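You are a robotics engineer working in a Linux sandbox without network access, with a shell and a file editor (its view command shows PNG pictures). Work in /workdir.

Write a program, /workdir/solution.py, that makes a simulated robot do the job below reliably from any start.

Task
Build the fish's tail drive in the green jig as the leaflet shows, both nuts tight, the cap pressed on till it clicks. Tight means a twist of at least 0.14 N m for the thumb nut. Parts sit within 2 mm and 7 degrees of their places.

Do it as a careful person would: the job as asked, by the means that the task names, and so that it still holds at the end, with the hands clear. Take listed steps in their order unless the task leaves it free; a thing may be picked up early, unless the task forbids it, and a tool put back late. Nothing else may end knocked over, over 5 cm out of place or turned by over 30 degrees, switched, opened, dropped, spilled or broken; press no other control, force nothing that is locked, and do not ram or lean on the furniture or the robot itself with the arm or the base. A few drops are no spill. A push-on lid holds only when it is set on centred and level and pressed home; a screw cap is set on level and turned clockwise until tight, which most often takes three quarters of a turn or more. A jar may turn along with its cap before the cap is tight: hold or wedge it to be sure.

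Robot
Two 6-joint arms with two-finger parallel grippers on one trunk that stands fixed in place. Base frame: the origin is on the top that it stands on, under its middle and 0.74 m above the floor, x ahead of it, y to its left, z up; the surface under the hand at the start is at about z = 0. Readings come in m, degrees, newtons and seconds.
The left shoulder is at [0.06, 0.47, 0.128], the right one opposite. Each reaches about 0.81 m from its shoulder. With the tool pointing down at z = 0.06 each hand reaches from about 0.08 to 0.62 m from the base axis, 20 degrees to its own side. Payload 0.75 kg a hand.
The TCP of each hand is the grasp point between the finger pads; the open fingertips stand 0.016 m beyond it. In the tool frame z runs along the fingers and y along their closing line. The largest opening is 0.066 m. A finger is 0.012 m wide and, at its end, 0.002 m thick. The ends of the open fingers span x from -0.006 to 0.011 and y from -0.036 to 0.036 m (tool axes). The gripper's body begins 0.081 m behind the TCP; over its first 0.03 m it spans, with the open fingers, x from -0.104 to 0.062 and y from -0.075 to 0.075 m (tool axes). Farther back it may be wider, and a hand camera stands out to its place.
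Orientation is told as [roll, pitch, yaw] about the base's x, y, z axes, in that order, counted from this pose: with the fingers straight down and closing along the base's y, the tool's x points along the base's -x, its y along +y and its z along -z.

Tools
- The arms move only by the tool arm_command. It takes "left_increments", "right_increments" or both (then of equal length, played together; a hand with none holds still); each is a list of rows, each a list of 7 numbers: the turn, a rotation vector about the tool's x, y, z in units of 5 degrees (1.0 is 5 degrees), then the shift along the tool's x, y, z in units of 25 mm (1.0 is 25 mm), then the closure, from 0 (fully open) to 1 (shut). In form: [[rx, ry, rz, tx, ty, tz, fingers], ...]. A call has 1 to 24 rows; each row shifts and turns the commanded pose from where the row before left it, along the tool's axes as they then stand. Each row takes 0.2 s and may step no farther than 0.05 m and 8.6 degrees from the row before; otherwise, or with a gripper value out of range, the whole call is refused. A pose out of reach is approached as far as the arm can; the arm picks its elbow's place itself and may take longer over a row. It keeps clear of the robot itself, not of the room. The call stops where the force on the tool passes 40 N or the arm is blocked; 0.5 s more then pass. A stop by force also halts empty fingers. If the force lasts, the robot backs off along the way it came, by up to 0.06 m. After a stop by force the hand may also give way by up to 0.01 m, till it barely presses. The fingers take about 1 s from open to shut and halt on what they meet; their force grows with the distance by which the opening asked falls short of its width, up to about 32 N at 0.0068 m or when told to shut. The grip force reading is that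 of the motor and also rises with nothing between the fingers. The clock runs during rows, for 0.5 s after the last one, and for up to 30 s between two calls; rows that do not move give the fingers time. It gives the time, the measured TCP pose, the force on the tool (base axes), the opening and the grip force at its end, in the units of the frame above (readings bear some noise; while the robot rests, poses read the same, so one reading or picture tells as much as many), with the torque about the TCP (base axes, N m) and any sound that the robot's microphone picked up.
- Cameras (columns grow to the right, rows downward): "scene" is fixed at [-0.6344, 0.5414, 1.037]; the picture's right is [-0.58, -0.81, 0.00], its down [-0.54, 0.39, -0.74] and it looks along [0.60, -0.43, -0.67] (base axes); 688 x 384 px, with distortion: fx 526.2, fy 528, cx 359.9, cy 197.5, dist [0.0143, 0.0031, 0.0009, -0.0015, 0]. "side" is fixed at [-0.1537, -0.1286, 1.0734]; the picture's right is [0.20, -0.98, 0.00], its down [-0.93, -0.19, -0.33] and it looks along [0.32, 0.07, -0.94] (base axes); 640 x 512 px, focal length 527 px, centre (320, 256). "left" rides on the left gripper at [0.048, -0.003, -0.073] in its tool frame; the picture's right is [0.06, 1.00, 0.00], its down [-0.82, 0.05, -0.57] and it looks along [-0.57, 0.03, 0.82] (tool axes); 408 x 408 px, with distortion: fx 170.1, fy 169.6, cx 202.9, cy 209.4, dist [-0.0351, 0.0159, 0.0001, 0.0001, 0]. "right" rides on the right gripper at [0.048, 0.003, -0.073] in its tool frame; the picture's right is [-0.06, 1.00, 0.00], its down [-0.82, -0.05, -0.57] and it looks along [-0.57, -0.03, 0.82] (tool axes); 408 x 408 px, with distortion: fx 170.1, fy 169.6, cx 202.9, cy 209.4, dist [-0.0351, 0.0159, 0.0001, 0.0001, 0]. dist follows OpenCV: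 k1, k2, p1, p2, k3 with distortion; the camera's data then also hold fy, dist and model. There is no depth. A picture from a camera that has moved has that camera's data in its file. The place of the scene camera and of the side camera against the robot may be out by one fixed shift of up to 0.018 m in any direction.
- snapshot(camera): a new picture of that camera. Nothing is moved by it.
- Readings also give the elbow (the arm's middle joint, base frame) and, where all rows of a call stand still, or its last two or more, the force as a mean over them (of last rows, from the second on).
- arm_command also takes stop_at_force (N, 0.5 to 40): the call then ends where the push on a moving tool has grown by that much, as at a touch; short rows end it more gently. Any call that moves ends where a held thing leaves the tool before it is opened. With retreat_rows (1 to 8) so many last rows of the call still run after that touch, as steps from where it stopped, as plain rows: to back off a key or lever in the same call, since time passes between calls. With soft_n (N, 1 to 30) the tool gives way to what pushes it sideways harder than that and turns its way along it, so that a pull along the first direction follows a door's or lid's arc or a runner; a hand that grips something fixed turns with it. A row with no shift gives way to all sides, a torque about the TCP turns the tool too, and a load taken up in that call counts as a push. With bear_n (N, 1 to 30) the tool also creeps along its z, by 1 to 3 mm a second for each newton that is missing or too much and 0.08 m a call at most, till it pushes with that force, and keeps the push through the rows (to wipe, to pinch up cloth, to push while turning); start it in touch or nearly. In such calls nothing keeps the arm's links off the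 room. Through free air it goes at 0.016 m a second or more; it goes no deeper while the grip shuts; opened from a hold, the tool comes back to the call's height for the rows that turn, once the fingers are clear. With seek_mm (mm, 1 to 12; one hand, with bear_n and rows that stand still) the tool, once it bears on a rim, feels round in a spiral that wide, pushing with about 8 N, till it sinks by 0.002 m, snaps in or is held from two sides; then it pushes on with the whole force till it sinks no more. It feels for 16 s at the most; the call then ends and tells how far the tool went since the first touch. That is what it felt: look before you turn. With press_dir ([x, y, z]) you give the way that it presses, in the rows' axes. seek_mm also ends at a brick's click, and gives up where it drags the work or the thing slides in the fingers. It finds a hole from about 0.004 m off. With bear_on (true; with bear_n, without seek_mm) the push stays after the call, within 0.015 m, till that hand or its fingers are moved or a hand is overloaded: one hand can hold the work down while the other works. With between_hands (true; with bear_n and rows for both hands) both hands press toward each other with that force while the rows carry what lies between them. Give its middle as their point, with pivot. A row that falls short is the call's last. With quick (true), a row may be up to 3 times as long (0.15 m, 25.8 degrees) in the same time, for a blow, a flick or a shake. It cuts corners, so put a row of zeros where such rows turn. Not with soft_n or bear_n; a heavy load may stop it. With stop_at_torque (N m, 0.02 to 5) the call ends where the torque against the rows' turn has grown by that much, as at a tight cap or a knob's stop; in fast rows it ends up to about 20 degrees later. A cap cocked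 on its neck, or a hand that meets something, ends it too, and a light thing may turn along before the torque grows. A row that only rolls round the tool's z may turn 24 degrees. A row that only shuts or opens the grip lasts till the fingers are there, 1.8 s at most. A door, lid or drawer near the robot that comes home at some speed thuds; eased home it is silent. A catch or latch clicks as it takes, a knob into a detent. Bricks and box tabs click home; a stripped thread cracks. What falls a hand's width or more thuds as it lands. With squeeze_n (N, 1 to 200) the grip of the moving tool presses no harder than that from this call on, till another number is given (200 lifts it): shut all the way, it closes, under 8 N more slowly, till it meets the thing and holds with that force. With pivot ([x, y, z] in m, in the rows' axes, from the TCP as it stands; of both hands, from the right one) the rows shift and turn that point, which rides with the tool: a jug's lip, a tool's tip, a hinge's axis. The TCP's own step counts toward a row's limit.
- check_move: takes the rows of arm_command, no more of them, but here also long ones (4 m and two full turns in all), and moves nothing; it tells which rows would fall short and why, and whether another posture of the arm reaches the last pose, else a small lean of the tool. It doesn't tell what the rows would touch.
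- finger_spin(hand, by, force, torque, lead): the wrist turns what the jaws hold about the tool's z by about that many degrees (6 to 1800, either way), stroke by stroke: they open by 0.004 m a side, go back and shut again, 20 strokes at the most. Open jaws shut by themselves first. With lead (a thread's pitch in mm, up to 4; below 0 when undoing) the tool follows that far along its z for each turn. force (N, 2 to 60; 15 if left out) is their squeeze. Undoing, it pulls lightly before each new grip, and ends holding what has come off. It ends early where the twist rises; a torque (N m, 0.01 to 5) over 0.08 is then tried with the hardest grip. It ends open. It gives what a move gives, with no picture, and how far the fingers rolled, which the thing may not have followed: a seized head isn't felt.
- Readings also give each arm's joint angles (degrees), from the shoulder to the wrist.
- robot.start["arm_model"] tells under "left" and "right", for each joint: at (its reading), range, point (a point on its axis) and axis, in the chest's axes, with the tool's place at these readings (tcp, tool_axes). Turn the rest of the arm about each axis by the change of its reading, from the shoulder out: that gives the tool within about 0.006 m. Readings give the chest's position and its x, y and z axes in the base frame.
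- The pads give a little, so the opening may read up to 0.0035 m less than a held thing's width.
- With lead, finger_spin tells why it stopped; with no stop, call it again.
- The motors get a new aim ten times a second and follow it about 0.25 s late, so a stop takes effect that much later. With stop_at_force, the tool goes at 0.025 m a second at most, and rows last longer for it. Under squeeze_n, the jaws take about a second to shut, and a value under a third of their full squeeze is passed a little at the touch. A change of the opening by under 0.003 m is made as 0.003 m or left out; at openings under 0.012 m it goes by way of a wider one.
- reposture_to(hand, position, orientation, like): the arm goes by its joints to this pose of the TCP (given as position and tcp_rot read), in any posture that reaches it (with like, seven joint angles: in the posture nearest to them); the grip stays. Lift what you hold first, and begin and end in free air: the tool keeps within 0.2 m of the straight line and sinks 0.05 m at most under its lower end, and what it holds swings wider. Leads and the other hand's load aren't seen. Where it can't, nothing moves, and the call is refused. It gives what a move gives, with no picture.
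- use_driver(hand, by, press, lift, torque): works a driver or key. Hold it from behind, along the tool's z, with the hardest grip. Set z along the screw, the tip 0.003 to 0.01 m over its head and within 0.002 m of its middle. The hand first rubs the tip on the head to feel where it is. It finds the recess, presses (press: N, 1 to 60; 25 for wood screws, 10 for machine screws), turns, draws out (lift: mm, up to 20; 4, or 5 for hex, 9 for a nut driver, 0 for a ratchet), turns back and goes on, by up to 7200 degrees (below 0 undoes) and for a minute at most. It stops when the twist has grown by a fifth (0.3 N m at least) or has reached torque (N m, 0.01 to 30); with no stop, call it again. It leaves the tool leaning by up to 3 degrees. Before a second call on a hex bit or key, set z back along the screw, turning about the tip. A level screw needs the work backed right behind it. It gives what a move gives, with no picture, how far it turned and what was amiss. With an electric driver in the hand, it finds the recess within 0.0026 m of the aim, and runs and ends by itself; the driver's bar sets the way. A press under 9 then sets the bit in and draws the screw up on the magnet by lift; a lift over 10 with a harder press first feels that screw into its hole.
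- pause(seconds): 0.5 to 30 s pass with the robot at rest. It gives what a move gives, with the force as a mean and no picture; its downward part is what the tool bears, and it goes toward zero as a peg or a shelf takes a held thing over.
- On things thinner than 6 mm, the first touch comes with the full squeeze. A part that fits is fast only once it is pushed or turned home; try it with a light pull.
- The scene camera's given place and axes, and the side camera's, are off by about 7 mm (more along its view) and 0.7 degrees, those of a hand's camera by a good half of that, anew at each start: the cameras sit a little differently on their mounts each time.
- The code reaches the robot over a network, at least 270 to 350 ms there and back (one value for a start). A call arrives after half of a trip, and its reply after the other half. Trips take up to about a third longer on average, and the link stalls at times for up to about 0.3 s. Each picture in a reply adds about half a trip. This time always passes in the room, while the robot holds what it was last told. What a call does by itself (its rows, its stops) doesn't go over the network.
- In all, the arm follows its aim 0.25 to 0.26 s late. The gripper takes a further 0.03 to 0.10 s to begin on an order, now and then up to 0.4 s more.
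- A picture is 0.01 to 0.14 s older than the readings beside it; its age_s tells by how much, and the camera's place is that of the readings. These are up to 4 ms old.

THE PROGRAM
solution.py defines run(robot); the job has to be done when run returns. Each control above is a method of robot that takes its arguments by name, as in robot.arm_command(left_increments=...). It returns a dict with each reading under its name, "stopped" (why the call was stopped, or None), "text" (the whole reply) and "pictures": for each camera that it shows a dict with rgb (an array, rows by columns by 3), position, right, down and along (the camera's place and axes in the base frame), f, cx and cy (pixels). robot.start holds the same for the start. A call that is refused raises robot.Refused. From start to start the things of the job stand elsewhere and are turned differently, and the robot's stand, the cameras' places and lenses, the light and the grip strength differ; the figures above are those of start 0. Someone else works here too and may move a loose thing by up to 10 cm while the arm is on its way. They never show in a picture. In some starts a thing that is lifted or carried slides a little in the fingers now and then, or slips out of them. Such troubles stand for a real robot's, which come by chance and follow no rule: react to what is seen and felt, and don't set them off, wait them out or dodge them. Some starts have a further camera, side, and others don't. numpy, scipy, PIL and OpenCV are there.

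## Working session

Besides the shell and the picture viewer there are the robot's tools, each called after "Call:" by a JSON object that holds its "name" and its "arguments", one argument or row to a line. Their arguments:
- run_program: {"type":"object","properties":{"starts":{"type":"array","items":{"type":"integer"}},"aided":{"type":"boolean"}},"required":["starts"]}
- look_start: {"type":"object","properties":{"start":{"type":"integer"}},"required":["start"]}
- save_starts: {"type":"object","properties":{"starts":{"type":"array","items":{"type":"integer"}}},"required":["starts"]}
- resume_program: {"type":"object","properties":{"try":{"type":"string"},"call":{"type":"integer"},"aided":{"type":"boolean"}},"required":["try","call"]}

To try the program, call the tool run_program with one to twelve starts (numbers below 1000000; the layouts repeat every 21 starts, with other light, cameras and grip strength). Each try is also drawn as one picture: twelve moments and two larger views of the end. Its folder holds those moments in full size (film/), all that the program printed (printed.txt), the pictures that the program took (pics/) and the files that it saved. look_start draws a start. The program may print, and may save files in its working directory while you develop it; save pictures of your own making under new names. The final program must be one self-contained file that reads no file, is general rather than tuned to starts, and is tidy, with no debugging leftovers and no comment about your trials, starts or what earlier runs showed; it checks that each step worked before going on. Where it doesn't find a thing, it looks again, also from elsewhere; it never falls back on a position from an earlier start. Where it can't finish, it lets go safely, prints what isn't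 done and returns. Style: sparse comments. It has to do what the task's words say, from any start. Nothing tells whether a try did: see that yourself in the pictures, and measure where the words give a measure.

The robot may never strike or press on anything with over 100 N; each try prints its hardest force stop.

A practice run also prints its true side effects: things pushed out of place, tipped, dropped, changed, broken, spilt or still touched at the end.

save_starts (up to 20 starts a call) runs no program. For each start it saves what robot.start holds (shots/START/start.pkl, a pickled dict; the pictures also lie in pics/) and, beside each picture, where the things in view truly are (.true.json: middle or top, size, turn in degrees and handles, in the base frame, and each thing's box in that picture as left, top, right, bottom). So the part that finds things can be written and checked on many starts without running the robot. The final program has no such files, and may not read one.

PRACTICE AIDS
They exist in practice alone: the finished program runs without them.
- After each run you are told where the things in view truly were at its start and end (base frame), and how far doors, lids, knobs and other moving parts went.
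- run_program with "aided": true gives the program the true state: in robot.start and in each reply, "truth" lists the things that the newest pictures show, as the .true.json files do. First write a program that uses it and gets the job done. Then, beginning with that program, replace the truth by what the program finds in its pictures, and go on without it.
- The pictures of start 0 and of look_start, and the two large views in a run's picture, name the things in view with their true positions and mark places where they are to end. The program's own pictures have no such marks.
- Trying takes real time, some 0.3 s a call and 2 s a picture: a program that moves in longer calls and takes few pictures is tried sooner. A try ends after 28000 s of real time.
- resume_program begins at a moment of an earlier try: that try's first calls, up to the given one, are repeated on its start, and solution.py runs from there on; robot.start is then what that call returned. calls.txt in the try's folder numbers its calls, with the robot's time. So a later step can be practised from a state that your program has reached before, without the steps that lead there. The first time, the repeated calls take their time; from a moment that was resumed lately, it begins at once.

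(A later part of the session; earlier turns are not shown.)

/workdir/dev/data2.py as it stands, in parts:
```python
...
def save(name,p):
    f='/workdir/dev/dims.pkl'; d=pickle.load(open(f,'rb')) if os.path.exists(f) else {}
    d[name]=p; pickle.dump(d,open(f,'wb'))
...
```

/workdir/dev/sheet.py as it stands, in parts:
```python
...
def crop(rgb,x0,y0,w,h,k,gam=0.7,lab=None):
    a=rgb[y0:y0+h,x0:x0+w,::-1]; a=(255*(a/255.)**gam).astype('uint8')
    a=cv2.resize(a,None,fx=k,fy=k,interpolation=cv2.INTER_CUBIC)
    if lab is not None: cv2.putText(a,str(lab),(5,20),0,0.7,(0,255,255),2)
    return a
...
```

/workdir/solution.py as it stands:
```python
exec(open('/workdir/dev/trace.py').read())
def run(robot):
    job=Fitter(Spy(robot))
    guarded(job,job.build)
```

```bash
cd /workdir; awk '/==== install nut 2/,/==== tighten nut 2/' runs/081_start346/trace.txt | cut -c1-220 | head -70; awk '/==== install fin/,/END/' runs/081_start350/trace.txt | cut -c1-200 | head -8
```

```text
[465] ==== install nut 2 t=1039 cpu 147 mem 335
[469] plan nut 2 cost 1.4 right yaw 90 lean 16 width 21
[474]  loose nut 2 pic 81 share 0.50 moved [ 0.5 -0.7  0.7  0.   0.   0.2] [  37.  -342.2    0.7] yaw 0.2 tilt 0.0 TRUTH [  35. -343.] yaw 173 tilt 0 z [ 0. 16.]
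[478]  loose nut 2 pic 82 share 0.29 moved [ 0.1 -0.2  0.4  0.   0.  -0.3] [  37.  -342.5    1. ] yaw -0.1 tilt 0.0 TRUTH [  35. -343.] yaw 173 tilt 0 z [ 0. 16.]
[482]  held nut 2 pic 83 share 0.71 change [-0.   0.4  0.1  0.6 -0.  -0.9  0.8] gap 18.7 TRUTH [  34. -344.] yaw -177 tilt 1 z [24. 40.]
[485]   OFFER [0. 0.]
[486]  works nut 2 pic 84 shares [0.32 0.63 0.78 0.61] tool [-0.6  0.2  0.8  0.1 -0.   0.1] first [ 0.1  0.2  0.1 -0.5  0.   1.   3.1] off [-0.6  2.  13.2 -0.4 -0.5 75.5]
[486]    SLID 84 [ 3.5  0.1 -3.6 -0.2 12.1  0.8]
[486]  works nut 2 pic 84 shares [0.45 0.64 0.79 0.61] tool [-0.6  0.1  0.8  0.1 -0.   0.1] first [-0.  -0.1  0.  -0.4 -0.   0.  -1.7] off [  3.8   0.7  17.7 -11.   -8.7  74.3]
[487]    offset [ 0.5 10.8] xy [ 0.4 -0.2] F [1.6 6.4 6.6]
[488]    offset [2.1 9.4] xy [1.4 1.5] F [ 1.7  0.1 12.2]
[488]    NOT ENTERED
[489]   OFFER [0. 0.]
[490]  works nut 2 pic 85 shares [0.59 0.64 0.82 0.55] tool [-0.2  0.4  0.5  0.4 -0.1  0.1] first [-0.1  1.6  0.8  2.8  0.  -2.5  3.9] off [-2.   1.3 12.1  2.8  2.3 71.3]
[491]    offset [ 1.1 10.4] xy [ 0.9 -0.7] F [-1.8 -6.5 -0.7]
[493]    offset [ 1.1 10.2] xy [-1.   0.5] F [-3.  -6.5 -2.8]
[495]    offset [0.8 9. ] xy [ 0.6 -0.6] F [-2.9 -6.5 -1.9]
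[496]    offset [1.1 8.1] xy [1.1 0. ] F [ 0.5  2.9 11.1]
[496]    NOT ENTERED
[497]   OFFER [1. 0.]
[498]  works nut 2 pic 86 shares [0.58 0.61 0.79 0.48] tool [-0.4  0.9  0.6  0.5 -0.   0.2] first [ 0.   0.   0.2 -1.3 -0.2 -1.8  0.9] off [-0.9 -0.1 13.  -1.6 -0.8 72.2]
[499]    offset [1.  9.1] xy [0.9 0.4] F [1.7 5.8 4.2]
[501]    offset [0.6 9.9] xy [0.1 0.6] F [0.7 4.9 0.9]
[502]    offset [1.5 8.8] xy [-0.3  1.5] F [ 0.2 -0.5  6.5]
[502]    NOT ENTERED
[503]   OFFER [-1.  0.]
[504]  works nut 2 pic 87 shares [0.54 0.59 0.79 0.4 ] tool [-0.4  0.9  0.3  0.4 -0.   0.1] first [ 0.1 -0.5 -0.3 -2.  -0.2 -2.1  3.3] off [-1.8 -0.6 14.  -2.3 -1.4 72.2]
[505]    offset [1.2 9.3] xy [0.  1.2] F [ 0.7  2.4 -2.9]
[507]    offset [ 0.8 10.5] xy [0.  0.8] F [ 0.1  0.  -1.1]
[509]    offset [ 1.1 11.3] xy [0.4 1. ] F [1.  1.7 0.6]
[510]    offset [0.1 8.3] xy [0.  0.1] F [-1.5 -4.3  3.3]
[510]    NOT ENTERED
[511]   OFFER [0. 0.]
[512]  works nut 2 pic 88 shares [0.52 0.63 0.76 0.52] tool [-0.4  0.9  0.3  0.5  0.1  0.1] first [ 0.  -0.1 -0.1 -0.3 -0.1 -0.5  3.4] off [-1.   0.1 14.1 -0.6 -0.2 73.9]
[513]    offset [ 1.  10.4] xy [0. 1.] F [ 0.4 -1.3 -2.2]
[515]    offset [0.3 8.9] xy [ 0.1 -0.3] F [ 0.8  2.5 -1.8]
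[516]    offset [0.4 7.8] xy [-0.3 -0.2] F [-0.6 -3.4  1.7]
[517]    !!  stopped in row 3 (right hand): it sank and bears again, or is held from two sides; the commanded pose is now the measured one
[518]    sync moved [ 0.   0.1 -0. ] F before [1.  5.5 4.1]
[518]    SEEK went [ 0.1 -1.  -5.1] F [ 0.6  0.6 -1.5]
[518]    offset [1.  2.6] xy [-0.1 -1. ] F [ 0.6  0.6 -1.5]
[520]  works nut 2 pic 89 shares [0.55 0.59 0.77 0.6 ] tool [-0.5  0.6  0.2  0.4  0.1  0.1] first [ 0.1 -0.2 -0.2 -0.5 -0.1 -2.5  2.6] off [ 0.9  0.2  2.5 -0.2 -0.2 72.5]
[520]    offset [0.9 2.5] xy [ 0.2 -0.9] F [-1.3 -5.5  3.2]
[520]    WIGGLE
[522]  works nut 2 pic 90 shares [0.56 0.6  0.73 0.71] tool [-0.7  0.6  0.5  0.4  0.2  0.1] first [ 0.1 -0.2 -0.3 -0.3 -0.1 -0.9  2.3] off [ 0.8  0.4  2.  -0.  -0.3 74.1]
[522]    offset [0.8 2. ] xy [ 0.4 -0.8] F [-1.3 -3.8  6. ]
[522]   LET GO swing 0.6
[528]  seated nut 2 pic 91 shares [0.81 0.71 0.7  0.73] tool [-0.1  0.5  0.1  0.   0.1  0. ] col 0.97 off [-0.1  0.   0.4 -0.9  0.1 75. ] TRUTH [166. -70.] yaw 174 tilt 0 z [51. 67.]
[528]  CHECK nut 2 0.0 TRUTH [166. -70.] yaw 174 tilt 0 z [51. 67.]
[528] STATE nut2 call 528 t=1177
[528] ==== tighten nut 2 t=1177 cpu 161 mem 335
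[691] ==== install fin t=1496 cpu 179 mem 334
[692] plan fin cost 0.5 right yaw 0 lean 0 width 3
[696]  loose fin pic 103 share 0.40 moved [-7.9 -2.1  0.6  0.   0.   4. ] [ 290.4 -386.9   12.6] yaw 112.0 tilt 0.0 TRUTH [ 282. -386.] yaw 111 tilt 0 z [ 12. 177.]
[700]  loose fin NOT SEEN pic 104 TRUTH [ 282. -386.] yaw 111 tilt 0 z [ 12. 177.]
[700] PRINT the fin is not between the fingers; trying again
[701] ==== install fin t=1519 cpu 180 mem 334
[712]  EXAMINED fin pic 105 share 0.77 [ 288.2 -386.2   10.8] yaw 111.1 tilt 0.0 TRUTH [ 282. -386.] yaw 111 tilt 0 z [ 12. 177.] cpu 4
[713] plan fin cost 0.5 right yaw 180 lean 0 width 3
```

```bash
cd /workdir; export OMP_NUM_THREADS=1 OPENBLAS_NUM_THREADS=1; python dev/lint.py | tail -3; cp dev/final.py solution.py; cp dev/final.py dev/final_082.py; cp -r src dev/src_082; grep -n "#" solution.py | cut -c1-170; sed -n 1,30p solution.py; grep -n "open(\|truth\|pickle\|print(" solution.py
```

```text
unknown attrs {'astype', 'cost'}
never used []
long lines [] lines 2863
24:# ---------------------------------------------------------------- geometry
103:# ---------------------------------------------------------------- meshes (sizes in mm)
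221:    # height, front edge, back edge, inner face, outer face
418:# ---------------------------------------------------------------- rendering and model fitting
650:        # Neighbouring pixels and the three colours are far from independent.
672:# ---------------------------------------------------------------- search by colour
674:# Limits of warmth, greenness and lightness against the table; each rises over its first and falls over its last pair.
814:# ---------------------------------------------------------------- kinematics
892:# ---------------------------------------------------------------- arms
896:# Spread of an arm's errors: joint offsets, joint sag for each N m, and the tool's pose on the wrist.
1009:        # The aim wanders a little with every call; in free air the readings tell where to.
1118:# ---------------------------------------------------------------- sight
1185:    # The brightest of several pictures leaves only the fingers dark.
1338:# ---------------------------------------------------------------- free space
1341:# Rails, hand camera, rear bracket and wrist, as corners in the tool frame.
1482:# ---------------------------------------------------------------- survey
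1484:# Places and headings, for the left arm, from which its half of the table is looked at.
1607:# ---------------------------------------------------------------- finding things
1611:# Paint, height and area (mm) of its patch, the turn that leaves the part alike, and the least score; big ones first.
1616:# How else a part may come to lie: by how many degrees it has tipped, and toward which of its sides.
1783:        # Only between the things that stand on it is the table known to be.
1787:# ---------------------------------------------------------------- grasps
1790:# The most that the hand can lean with its fingertips at the table.
1792:# What it costs to set a part down on the way and take it anew.
1941:            # Only with its front edge below does a finger clear the fin's bar.
2004:# ---------------------------------------------------------------- picking
2006:# First guesses of how a part has slid in the fingers: across them and out of them (mm), and swung (degrees).
2130:            # Colour alone does not tell which way a nut lies.
2354:# ---------------------------------------------------------------- placing
2455:        # Under the fin the shaft tips a little even if the pegs have not entered.
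2476:        # Fingers that hold a part from its side would meet the seat before the part does.
2492:            # A gear that is pulled back up its pin may take the chassis along.
2507:            # Feeling round on top of a tall pin can tip the chassis, so there it comes last.
2552:            # The tall fin can tip the shaft over as far as its play allows.
2680:# ---------------------------------------------------------------- fastening
2796:        # Under load the soft arm gives way outward, which the aim makes up for.
"""Builds the fish's tail drive in the green jig.

Every part is located by fitting a rendered model to pictures of the hand cameras. The same
fits calibrate the arms, and tell after each step whether the part has gone home.
"""
import contextlib
import copy
import itertools
from collections import namedtuple

import cv2
import numpy as np
from scipy import sparse
from scipy.linalg import block_diag
from scipy.spatial import Delaunay, KDTree
from scipy.spatial.transform import Rotation

MM = 0.001
DEG = np.pi / 180
DOWN = np.diag([-1.0, 1.0, -1.0])
UP = np.array([0.0, 0.0, 1.0])


# ---------------------------------------------------------------- geometry

def turn(v):
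    return cv2.Rodrigues(np.asarray(v, float))[0]


def turn_vector(R):
2676:                print(f'{trouble}; trying again')
2860:        print('The tail drive is built.')
2862:        print(f'Stopped: {error!r}. Not done: {", ".join(name for name in PARTS if name not in job.done)}.')
```

Call:
{"name": "run_program", "arguments": {
  "starts": [411,412,413,414,415,416,417,418,419,420]
}}

```text
start 411: the program ran to its end; ended at 1644 s after 774 calls; force stops 0; side effects: none; picture: runs/082_start411/film.png
truly, at the start (base frame, m): drive chassis middle [0.08, -0.227, 0.024], turned -173.0 degrees; drive motor middle [0.286, -0.296, 0.008], turned 44.0 degrees; crown gear middle [0.24, -0.43, 0.008], turned 78.0 degrees; middle gear middle [0.05, -0.116, 0.008], turned 126.0 degrees; sector gear middle [0.152, -0.319, 0.017], turned 32.0 degrees; gear bridge middle [0.222, 0.156, 0.015], turned 79.0 degrees; fin arm middle [0.105, 0.191, 0.011], turned -16.0 degrees; tail fin middle [0.019, 0.24, 0.095], turned -179.0 degrees; thumb nut middle [0.32, 0.218, 0.008], turned -17.0 degrees; thumb nut middle [0.269, 0.003, 0.008], turned 77.0 degrees; shaft cap middle [0.02, 0.072, 0.007], turned 135.0 degrees; bridge rest middle [0.222, 0.159, 0.006], turned 79.0 degrees
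truly, at the end (base frame, m): drive chassis middle [0.135, -0.05, 0.034], turned 90.0 degrees; drive motor middle [0.135, -0.091, 0.022], turned 90.0 degrees; crown gear middle [0.135, -0.063, 0.022], turned 170.0 degrees; middle gear middle [0.135, -0.043, 0.03], turned 124.0 degrees; sector gear middle [0.136, -0.018, 0.046], turned 91.0 degrees; gear bridge middle [0.135, -0.051, 0.042], turned 90.0 degrees; fin arm middle [0.136, -0.016, 0.058], turned 90.0 degrees; tail fin middle [0.136, -0.016, 0.137], turned -90.0 degrees; thumb nut middle [0.136, 0.021, 0.053], turned -47.0 degrees; thumb nut middle [0.135, -0.121, 0.053], turned 83.0 degrees; shaft cap middle [0.136, -0.016, 0.062], turned 105.0 degrees; bridge rest middle [0.222, 0.159, 0.006], turned 79.0 degrees; fin stand middle [-0.019, 0.24, 0.012], turned 92.0 degrees
The tail drive is built.

start 412: the program ran to its end; ended at 1491 s after 706 calls; force stops 0; side effects: none; picture: runs/082_start412/film.png
truly, at the start (base frame, m): drive chassis middle [0.226, 0.297, 0.024], turned -105.0 degrees; drive motor middle [0.088, 0.126, 0.008], turned 177.0 degrees; crown gear middle [0.183, 0.138, 0.008], turned 172.0 degrees; middle gear middle [0.244, 0.064, 0.008], turned -118.0 degrees; sector gear middle [0.259, -0.09, 0.017], turned -17.0 degrees; gear bridge middle [0.026, -0.171, 0.015], turned -82.0 degrees; fin arm middle [0.166, -0.327, 0.011], turned -14.0 degrees; tail fin middle [0.256, -0.372, 0.095], turned 0.0 degrees; thumb nut middle [0.098, -0.304, 0.008], turned 68.0 degrees; thumb nut middle [0.244, -0.184, 0.008], turned -166.0 degrees; shaft cap middle [0.304, -0.218, 0.007], turned 158.0 degrees; leaflet middle [0.475, 0.055, 0.133], turned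 -101.0 degrees; fin stand middle [0.256, -0.372, 0.012], turned -90.0 degrees; bridge rest middle [0.027, -0.174, 0.006], turned -82.0 degrees
truly, at the end (base frame, m): drive chassis middle [0.165, -0.05, 0.034], turned -90.0 degrees; drive motor middle [0.166, -0.008, 0.022], turned -90.0 degrees; crown gear middle [0.166, -0.037, 0.022], turned 160.0 degrees; middle gear middle [0.166, -0.057, 0.03], turned -130.0 degrees; sector gear middle [0.165, -0.082, 0.046], turned -90.0 degrees; gear bridge middle [0.165, -0.05, 0.042], turned -90.0 degrees; fin arm middle [0.165, -0.084, 0.058], turned -90.0 degrees; tail fin middle [0.165, -0.084, 0.137], turned -90.0 degrees; thumb nut middle [0.165, -0.121, 0.053], turned 76.0 degrees; thumb nut middle [0.166, 0.021, 0.053], turned -149.0 degrees; shaft cap middle [0.165, -0.084, 0.062], turned -143.0 degrees; fin stand middle [0.255, -0.373, 0.012], turned -90.0 degrees
The tail drive is built.

start 413: the program ran to its end; ended at 1589 s after 734 calls; force stops 0; side effects: none; picture: runs/082_start413/film.png
truly, at the start (base frame, m): drive chassis middle [0.182, 0.199, 0.024], turned 50.0 degrees; drive motor middle [0.255, 0.342, 0.008], turned 86.0 degrees; crown gear middle [0.303, -0.045, 0.008], turned -80.0 degrees; middle gear middle [0.359, 0.174, 0.008], turned -154.0 degrees; sector gear middle [0.029, 0.14, 0.017], turned -99.0 degrees; gear bridge middle [0.117, -0.276, 0.015], turned -123.0 degrees; fin arm middle [0.265, -0.175, 0.011], turned -154.0 degrees; tail fin middle [0.282, -0.386, 0.095], turned 21.0 degrees; thumb nut middle [0.063, 0.074, 0.008], turned 82.0 degrees; thumb nut middle [-0.019, -0.309, 0.008], turned -3.0 degrees; shaft cap middle [0.005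, -0.191, 0.007], turned 64.0 degrees; leaflet middle [0.496, -0.016, 0.133], turned -92.0 degrees; fin stand middle [0.282, -0.386, 0.012], turned -69.0 degrees; bridge rest middle [0.115, -0.279, 0.006], turned -123.0 degrees
truly, at the end (base frame, m): drive chassis middle [0.165, -0.05, 0.034], turned -90.0 degrees; drive motor middle [0.166, -0.008, 0.022], turned -90.0 degrees; crown gear middle [0.165, -0.037, 0.022], turned -68.0 degrees; middle gear middle [0.165, -0.057, 0.03], turned 89.0 degrees; sector gear middle [0.165, -0.082, 0.046], turned -87.0 degrees; gear bridge middle [0.165, -0.05, 0.042], turned -91.0 degrees; fin arm middle [0.165, -0.084, 0.058], turned 90.0 degrees; tail fin middle [0.165, -0.084, 0.137], turned -90.0 degrees; thumb nut middle [0.166, 0.021, 0.053], turned -5.0 degrees; shaft cap middle [0.165, -0.084, 0.062], turned 33.0 degrees; fin stand middle [0.282, -0.386, 0.012], turned -68.0 degrees; bridge rest middle [0.115, -0.279, 0.006], turned -123.0 degrees
The tail drive is built.

start 414: the program ran to its end; ended at 1756 s after 771 calls; force stops 0; side effects: none; picture: runs/082_start414/film.png
truly, at the start (base frame, m): drive chassis middle [0.173, 0.26, 0.024], turned 105.0 degrees; drive motor middle [0.24, -0.059, 0.008], turned -85.0 degrees; crown gear middle [0.106, 0.126, 0.008], turned 156.0 degrees; middle gear middle [0.049, 0.09, 0.008], turned -156.0 degrees; sector gear middle [0.315, -0.115, 0.017], turned 40.0 degrees; gear bridge middle [0.065, -0.27, 0.015], turned -71.0 degrees; fin arm middle [0.316, 0.022, 0.011], turned -148.0 degrees; tail fin middle [0.314, -0.432, 0.017], turned 28.0 degrees; thumb nut middle [0.186, -0.195, 0.008], turned 21.0 degrees; thumb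 nut middle [0.318, -0.217, 0.008], turned 78.0 degrees; shaft cap middle [0.411, -0.366, 0.007], turned 89.0 degrees; leaflet middle [0.49, -0.037, 0.133], turned -87.0 degrees; fin stand middle [0.317, -0.355, 0.012], turned -50.0 degrees; bridge rest middle [0.066, -0.272, 0.006], turned -71.0 degrees
truly, at the end (base frame, m): drive chassis middle [0.165, -0.05, 0.034], turned -90.0 degrees; drive motor middle [0.166, -0.009, 0.022], turned -90.0 degrees; crown gear middle [0.165, -0.037, 0.022], turned 147.0 degrees; middle gear middle [0.165, -0.057, 0.03], turned -165.0 degrees; sector gear middle [0.165, -0.082, 0.046], turned -87.0 degrees; gear bridge middle [0.165, -0.05, 0.042], turned -91.0 degrees; fin arm middle [0.165, -0.084, 0.058], turned 90.0 degrees; tail fin middle [0.165, -0.084, 0.137], turned 89.0 degrees; thumb nut middle [0.165, 0.021, 0.053], turned 32.0 degrees; thumb nut middle [0.165, -0.121, 0.053], turned 107.0 degrees; shaft cap middle [0.165, -0.084, 0.062], turned 156.0 degrees; fin stand middle [0.319, -0.354, 0.012], turned -50.0 degrees; bridge rest middle [0.066, -0.272, 0.006], turned -71.0 degrees
The tail drive is built.

start 415: the program ran to its end; ended at 1663 s after 775 calls; force stops 0; side effects: none; picture: runs/082_start415/film.png
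truly, at the start (base frame, m): drive chassis middle [0.107, 0.179, 0.024], turned 157.0 degrees; drive motor middle [0.088, 0.051, 0.008], turned -122.0 degrees; crown gear middle [0.334, -0.053, 0.008], turned 139.0 degrees; middle gear middle [-0.029, 0.167, 0.008], turned -127.0 degrees; sector gear middle [0.233, 0.1, 0.017], turned 1.0 degrees; gear bridge middle [0.079, -0.266, 0.015], turned -89.0 degrees; fin arm middle [0.261, -0.079, 0.011], turned 17.0 degrees; tail fin middle [0.21, -0.301, 0.095], turned 2.0 degrees; thumb nut middle [0.36, -0.169, 0.008], turned -78.0 degrees; thumb nut middle [0.126, -0.359, 0.008], turned -55.0 degrees; shaft cap middle [0.138, -0.227, 0.007], turned 122.0 degrees; leaflet middle [0.499, 0.044, 0.133], turned -87.0 degrees; fin stand middle [0.21, -0.301, 0.012], turned -88.0 degrees; bridge rest middle [0.079, -0.268, 0.006], turned -89.0 degrees
truly, at the end (base frame, m): drive chassis middle [0.165, -0.05, 0.034], turned -90.0 degrees; drive motor middle [0.166, -0.009, 0.022], turned -90.0 degrees; crown gear middle [0.165, -0.037, 0.022], turned 153.0 degrees; middle gear middle [0.165, -0.058, 0.03], turned -129.0 degrees; sector gear middle [0.165, -0.082, 0.046], turned -91.0 degrees; gear bridge middle [0.165, -0.05, 0.042], turned -90.0 degrees; fin arm middle [0.165, -0.084, 0.058], turned -91.0 degrees; tail fin middle [0.164, -0.084, 0.137], turned -91.0 degrees; thumb nut middle [0.166, 0.021, 0.053], turned -67.0 degrees; thumb nut middle [0.165, -0.121, 0.053], turned -68.0 degrees; shaft cap middle [0.165, -0.084, 0.062], turned 40.0 degrees; fin stand middle [0.227, -0.336, 0.012], turned -88.0 degrees; bridge rest middle [0.079, -0.268, 0.006], turned -89.0 degrees
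The tail drive is built.

start 416: the program ran to its end; ended at 1780 s after 816 calls; force stops 0; side effects: none; picture: runs/082_start416/film.png
truly, at the start (base frame, m): drive chassis middle [0.155, 0.216, 0.024], turned -81.0 degrees; drive motor middle [0.229, 0.084, 0.008], turned 77.0 degrees; crown gear middle [0.405, 0.19, 0.008], turned -82.0 degrees; middle gear middle [-0.007, 0.154, 0.008], turned 70.0 degrees; sector gear middle [0.292, 0.129, 0.017], turned 52.0 degrees; gear bridge middle [0.024, -0.17, 0.015], turned -66.0 degrees; fin arm middle [0.187, -0.34, 0.011], turned 170.0 degrees; tail fin middle [0.277, -0.372, 0.095], turned 14.0 degrees; thumb nut middle [0.304, -0.184, 0.008], turned 93.0 degrees; thumb nut middle [0.095, -0.308, 0.008], turned 18.0 degrees; shaft cap middle [0.23, -0.149, 0.007], turned -81.0 degrees; leaflet middle [0.475, -0.096, 0.133], turned -93.0 degrees; fin stand middle [0.277, -0.372, 0.012], turned -76.0 degrees; bridge rest middle [0.025, -0.172, 0.006], turned -66.0 degrees
truly, at the end (base frame, m): drive chassis middle [0.165, -0.05, 0.034], turned -90.0 degrees; drive motor middle [0.165, -0.009, 0.022], turned -91.0 degrees; crown gear middle [0.165, -0.037, 0.022], turned -52.0 degrees; middle gear middle [0.165, -0.057, 0.03], turned 90.0 degrees; sector gear middle [0.165, -0.082, 0.046], turned -90.0 degrees; gear bridge middle [0.165, -0.049, 0.042], turned -91.0 degrees; fin arm middle [0.165, -0.084, 0.058], turned 90.0 degrees; tail fin middle [0.166, -0.083, 0.137], turned -90.0 degrees; thumb nut middle [0.166, 0.021, 0.053], turned 123.0 degrees; thumb nut middle [0.165, -0.121, 0.053], turned 1.0 degrees; shaft cap middle [0.165, -0.084, 0.062], turned -155.0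 degrees; fin stand middle [0.314, -0.363, 0.012], turned -76.0 degrees
the bridge sat askew; trying again
The tail drive is built.

start 417: the program ran to its end; ended at 1523 s after 722 calls; force stops 0; side effects: none; picture: runs/082_start417/film.png
truly, at the start (base frame, m): drive chassis middle [0.244, 0.276, 0.024], turned -136.0 degrees; drive motor middle [0.076, 0.261, 0.008], turned -25.0 degrees; crown gear middle [0.014, 0.107, 0.008], turned 166.0 degrees; middle gear middle [0.063, 0.11, 0.008], turned -51.0 degrees; sector gear middle [0.31, -0.012, 0.017], turned 32.0 degrees; gear bridge middle [0.072, -0.175, 0.015], turned -82.0 degrees; fin arm middle [0.167, -0.21, 0.011], turned 178.0 degrees; tail fin middle [0.291, -0.318, 0.095], turned -32.0 degrees; thumb nut middle [0.245, -0.016, 0.008], turned 18.0 degrees; thumb nut middle [0.316, 0.111, 0.008], turned -151.0 degrees; shaft cap middle [0.139, -0.287, 0.007], turned 2.0 degrees; leaflet middle [0.501, -0.042, 0.133], turned -88.0 degrees; fin stand middle [0.291, -0.318, 0.012], turned -122.0 degrees; bridge rest middle [0.072, -0.177, 0.006], turned -82.0 degrees
truly, at the end (base frame, m): drive chassis middle [0.165, 0.0, 0.034], turned -90.0 degrees; drive motor middle [0.166, 0.042, 0.022], turned -90.0 degrees; crown gear middle [0.165, 0.013, 0.022], turned -122.0 degrees; middle gear middle [0.165, -0.007, 0.03], turned -48.0 degrees; sector gear middle [0.165, -0.032, 0.046], turned -91.0 degrees; gear bridge middle [0.164, 0.0, 0.042], turned -90.0 degrees; fin arm middle [0.164, -0.034, 0.058], turned 89.0 degrees; tail fin middle [0.164, -0.034, 0.137], turned -91.0 degrees; thumb nut middle [0.165, -0.071, 0.053], turned 64.0 degrees; thumb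 nut middle [0.166, 0.071, 0.053], turned -172.0 degrees; shaft cap middle [0.165, -0.034, 0.062], turned 5.0 degrees; fin stand middle [0.291, -0.318, 0.012], turned -122.0 degrees; bridge rest middle [0.072, -0.177, 0.006], turned -82.0 degrees
the left arm stopped: left hand out of reach, approached as far as the arm can; trying again
The tail drive is built.

start 418: the program ran to its end; ended at 1530 s after 701 calls; force stops 0; side effects: none; picture: runs/082_start418/film.png
truly, at the start (base frame, m): drive chassis middle [0.099, 0.176, 0.024], turned 35.0 degrees; drive motor middle [0.31, 0.038, 0.008], turned -53.0 degrees; crown gear middle [0.252, -0.062, 0.008], turned 164.0 degrees; middle gear middle [0.244, 0.24, 0.008], turned 47.0 degrees; sector gear middle [0.25, 0.005, 0.017], turned 89.0 degrees; gear bridge middle [0.05, -0.183, 0.015], turned -92.0 degrees; fin arm middle [0.129, -0.289, 0.011], turned -119.0 degrees; tail fin middle [0.282, -0.356, 0.095], turned 6.0 degrees; thumb nut middle [0.349, -0.125, 0.008], turned -169.0 degrees; thumb nut middle [0.387, -0.21, 0.008], turned 112.0 degrees; shaft cap middle [0.444, -0.234, 0.007], turned -110.0 degrees; leaflet middle [0.467, 0.123, 0.133], turned -97.0 degrees; fin stand middle [0.282, -0.356, 0.012], turned -84.0 degrees; bridge rest middle [0.05, -0.186, 0.006], turned -92.0 degrees
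truly, at the end (base frame, m): drive chassis middle [0.165, -0.05, 0.034], turned -90.0 degrees; drive motor middle [0.166, -0.008, 0.022], turned -90.0 degrees; crown gear middle [0.165, -0.037, 0.022], turned 163.0 degrees; middle gear middle [0.165, -0.057, 0.03], turned 7.0 degrees; sector gear middle [0.165, -0.082, 0.046], turned -90.0 degrees; gear bridge middle [0.165, -0.05, 0.042], turned -91.0 degrees; fin arm middle [0.165, -0.084, 0.058], turned 90.0 degrees; tail fin middle [0.166, -0.083, 0.137], turned -90.0 degrees; thumb nut middle [0.165, -0.121, 0.053], turned 175.0 degrees; thumb nut middle [0.166, 0.021, 0.053], turned 178.0 degrees; shaft cap middle [0.165, -0.084, 0.062], turned -64.0 degrees; fin stand middle [0.281, -0.357, 0.012], turned -85.0 degrees; leaflet middle [0.467, 0.123, 0.133], turned -97.0 degrees; bridge rest middle [0.05, -0.186, 0.006], turned -92.0 degrees
The tail drive is built.

start 419: the program ran to its end; ended at 1613 s after 754 calls; force stops 0; side effects: none; picture: runs/082_start419/film.png
truly, at the start (base frame, m): drive chassis middle [0.256, 0.122, 0.024], turned 94.0 degrees; drive motor middle [0.073, 0.183, 0.008], turned 22.0 degrees; crown gear middle [0.077, 0.274, 0.008], turned -51.0 degrees; middle gear middle [0.012, 0.1, 0.008], turned -54.0 degrees; sector gear middle [0.294, -0.013, 0.017], turned -80.0 degrees; gear bridge middle [0.014, -0.192, 0.015], turned -69.0 degrees; fin arm middle [0.224, -0.152, 0.011], turned 22.0 degrees; tail fin middle [0.305, -0.182, 0.095], turned -11.0 degrees; thumb nut middle [0.088, 0.016, 0.008], turned 76.0 degrees; thumb nut middle [0.108, -0.345, 0.008], turned 129.0 degrees; shaft cap middle [0.167, -0.106, 0.007], turned 68.0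 degrees; leaflet middle [0.472, 0.005, 0.133], turned -91.0 degrees; fin stand middle [0.305, -0.182, 0.012], turned -101.0 degrees; bridge rest middle [0.015, -0.194, 0.006], turned -69.0 degrees
truly, at the end (base frame, m): drive chassis middle [0.165, 0.05, 0.034], turned -90.0 degrees; drive motor middle [0.166, 0.09, 0.022], turned -90.0 degrees; crown gear middle [0.165, 0.062, 0.022], turned -55.0 degrees; middle gear middle [0.165, 0.042, 0.03], turned 14.0 degrees; sector gear middle [0.165, 0.017, 0.046], turned -90.0 degrees; gear bridge middle [0.166, 0.049, 0.042], turned -91.0 degrees; fin arm middle [0.165, 0.015, 0.058], turned -90.0 degrees; tail fin middle [0.164, 0.014, 0.137], turned -90.0 degrees; thumb nut middle [0.166, 0.121, 0.053], turned 18.0 degrees; thumb nut middle [0.165, -0.021, 0.053], turned 135.0 degrees; shaft cap middle [0.165, 0.015, 0.062], turned 72.0 degrees; fin stand middle [0.305, -0.182, 0.012], turned -101.0 degrees; bridge rest middle [0.015, -0.194, 0.006], turned -69.0 degrees
The tail drive is built.

start 420: the program ran to its end; ended at 1651 s after 748 calls; force stops 0; side effects: none; picture: runs/082_start420/film.png
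truly, at the start (base frame, m): drive chassis middle [0.263, 0.366, 0.024], turned 28.0 degrees; drive motor middle [0.198, 0.101, 0.008], turned 156.0 degrees; crown gear middle [0.142, 0.118, 0.008], turned 126.0 degrees; middle gear middle [0.042, 0.198, 0.008], turned -156.0 degrees; sector gear middle [0.249, 0.045, 0.017], turned 57.0 degrees; gear bridge middle [0.101, -0.248, 0.015], turned -75.0 degrees; fin arm middle [0.222, -0.462, 0.011], turned 128.0 degrees; tail fin middle [0.297, -0.343, 0.095], turned 1.0 degrees; thumb nut middle [0.2, -0.234, 0.008], turned 122.0 degrees; thumb nut middle [0.275, -0.065, 0.008], turned 89.0 degrees; shaft cap middle [0.207, -0.402, 0.007], turned -83.0 degrees; leaflet middle [0.459, -0.049, 0.133], turned -81.0 degrees; fin stand middle [0.297, -0.343, 0.012], turned -89.0 degrees; bridge rest middle [0.102, -0.251, 0.006], turned -75.0 degrees
truly, at the end (base frame, m): drive chassis middle [0.165, -0.05, 0.034], turned -90.0 degrees; drive motor middle [0.165, -0.008, 0.022], turned -91.0 degrees; crown gear middle [0.165, -0.037, 0.022], turned 98.0 degrees; middle gear middle [0.165, -0.057, 0.03], turned -175.0 degrees; sector gear middle [0.165, -0.082, 0.046], turned -91.0 degrees; gear bridge middle [0.165, -0.049, 0.042], turned -91.0 degrees; fin arm middle [0.164, -0.084, 0.058], turned -90.0 degrees; tail fin middle [0.164, -0.083, 0.137], turned -90.0 degrees; thumb nut middle [0.165, -0.121, 0.053], turned 62.0 degrees; thumb nut middle [0.166, 0.021, 0.053], turned 102.0 degrees; shaft cap middle [0.165, -0.084, 0.062], turned -178.0 degrees; fin stand middle [0.296, -0.343, 0.012], turned -90.0 degrees; bridge rest middle [0.102, -0.251, 0.006], turned -75.0 degrees
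The tail drive is built.
```

```bash
cd /workdir; ls runs/082_start413/film; ls runs/082_start413/pics | grep png | tail -32 | tr '\n' ' '
```

```text
00_0s.png
01_54s.png
02_121s.png
03_207s.png
04_296s.png
05_412s.png
06_511s.png
07_707s.png
08_969s.png
09_1197s.png
10_1401s.png
11_1589s.png
512_right.png 516_right.png 520_right.png 529_right.png 535_right.png 540_right.png 666_right.png 672_right.png 676_right.png 678_right.png 682_right.png 687_right.png 691_right.png 698_right.png 704_right.png 709_right.png 713_right.png 718_right.png 722_right.png 728_right.png 732_right.png 746_right.png 751_right.png 755_right.png 759_right.png 765_left.png 766_right.png 773_left.png 774_right.png 776_left.png 777_right.png 788_right.png 
```

View /workdir/runs/082_start413/film.png

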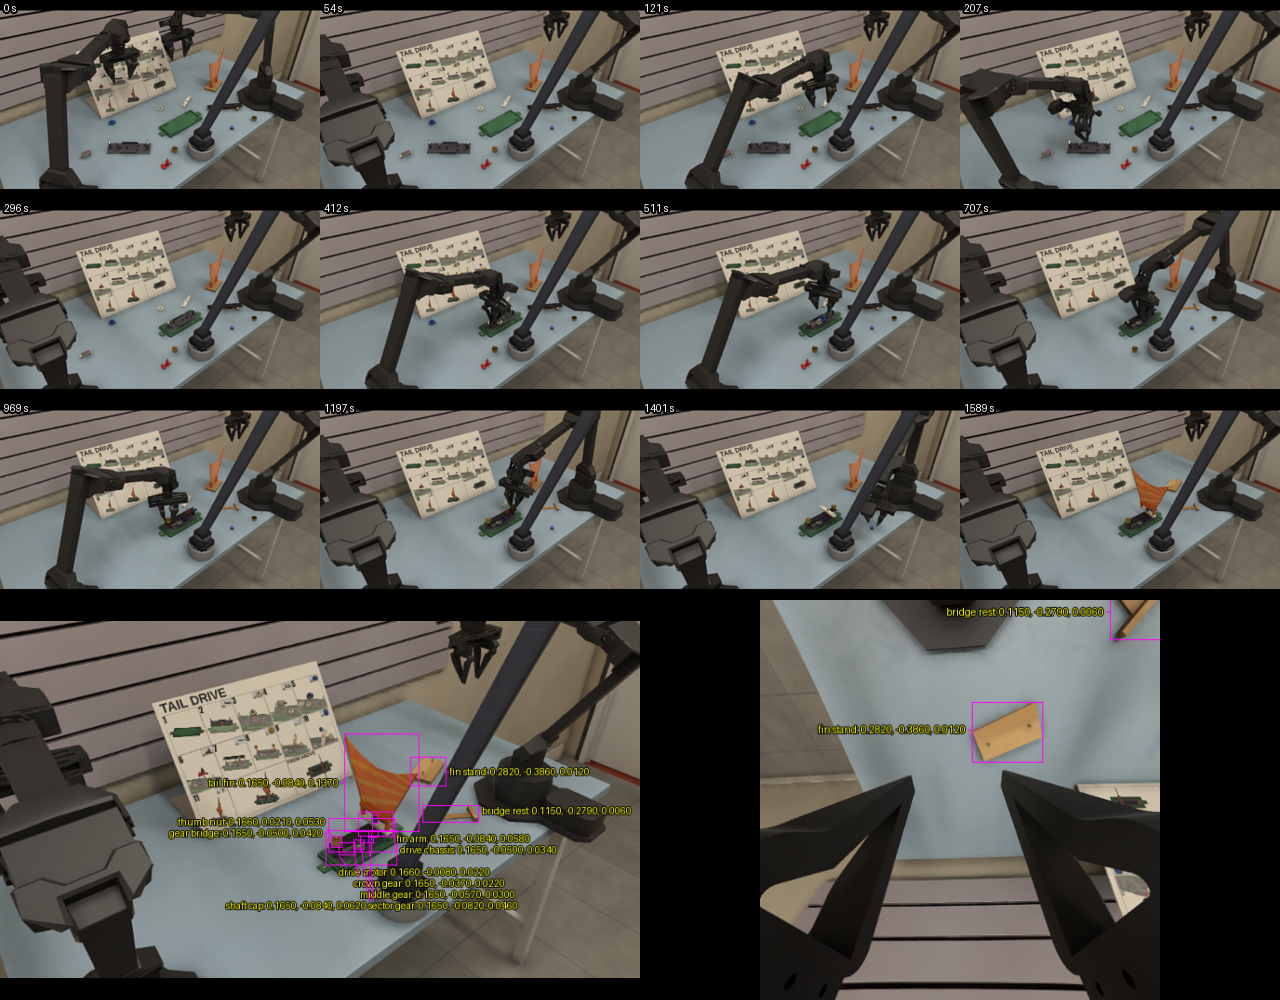

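```bash
cd /workdir; python - <<'E'
from PIL import Image,ImageDraw
import glob
S=Image.new('RGB',(5*300,2*300+400))
for k,n in enumerate(range(411,421)):
    f=sorted(glob.glob('runs/082_start%d/pics/*.png'%n))[-1]
    a=Image.open(f).convert('RGB').crop((54,30,354,330)); ImageDraw.Draw(a).text((3,3),'%d %s'%(n,f.split('/')[-1]),fill='yellow'); S.paste(a,(k%5*300,k//5*300))
for k,f in enumerate(['672_right','759_right','777_right']):
    a=Image.open('runs/082_start413/pics/%s.png'%f).convert('RGB').crop((79,80,329,280)).resize((500,400),Image.BICUBIC); ImageDraw.Draw(a).text((3,3),'413 '+f,fill='yellow'); S.paste(a,(k*500,600))
S.save('v/a.jpg',quality=88)
E
tail -5 runs/082_start413/calls.txt | cut -c1-300; ls runs/082_start413
```

```text
730 1574.7 s arm_command
731 1577.1 s arm_command
732 1579.5 s arm_command
733 1579.9 s snapshot
734 1589.2 s arm_command
calls.txt
film
film.png
pics
printed.txt
solution.py
```

View /workdir/v/a.jpg

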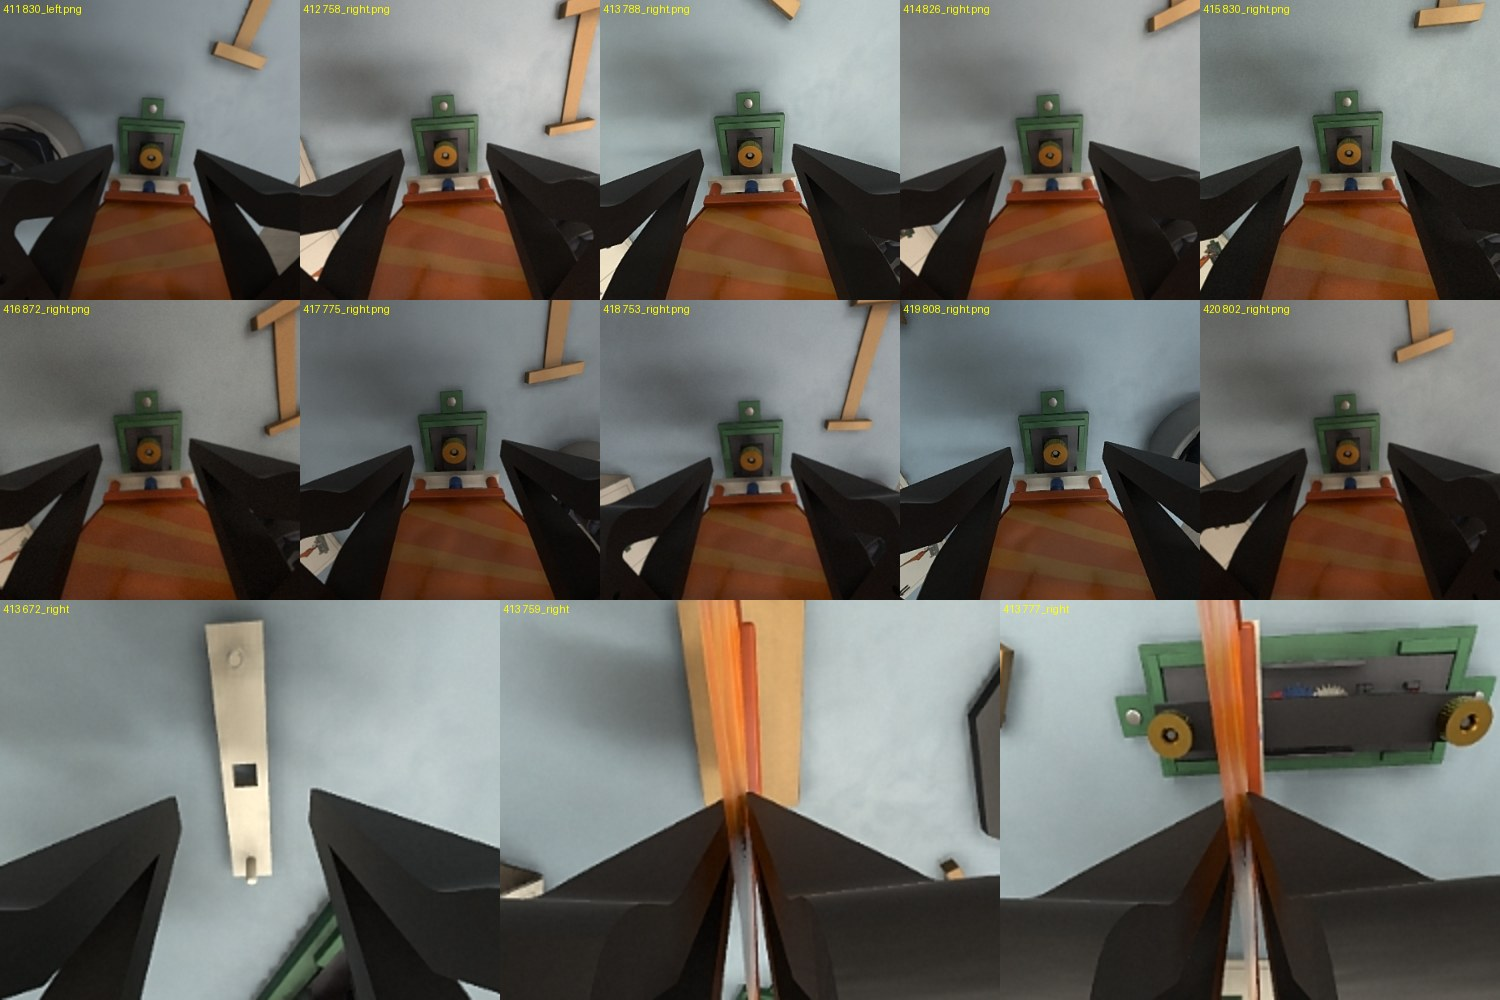

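```bash
cd /workdir; cmp solution.py runs/082_start420/solution.py && cmp solution.py dev/final.py && echo "solution.py is the validated file"; python -m py_compile solution.py && echo compiles; cat runs/082_start4*/printed.txt | sort | uniq -c
```

```text
solution.py is the validated file
compiles
     10 The tail drive is built.
      1 the bridge sat askew; trying again
      1 the left arm stopped: left hand out of reach, approached as far as the arm can; trying again
```

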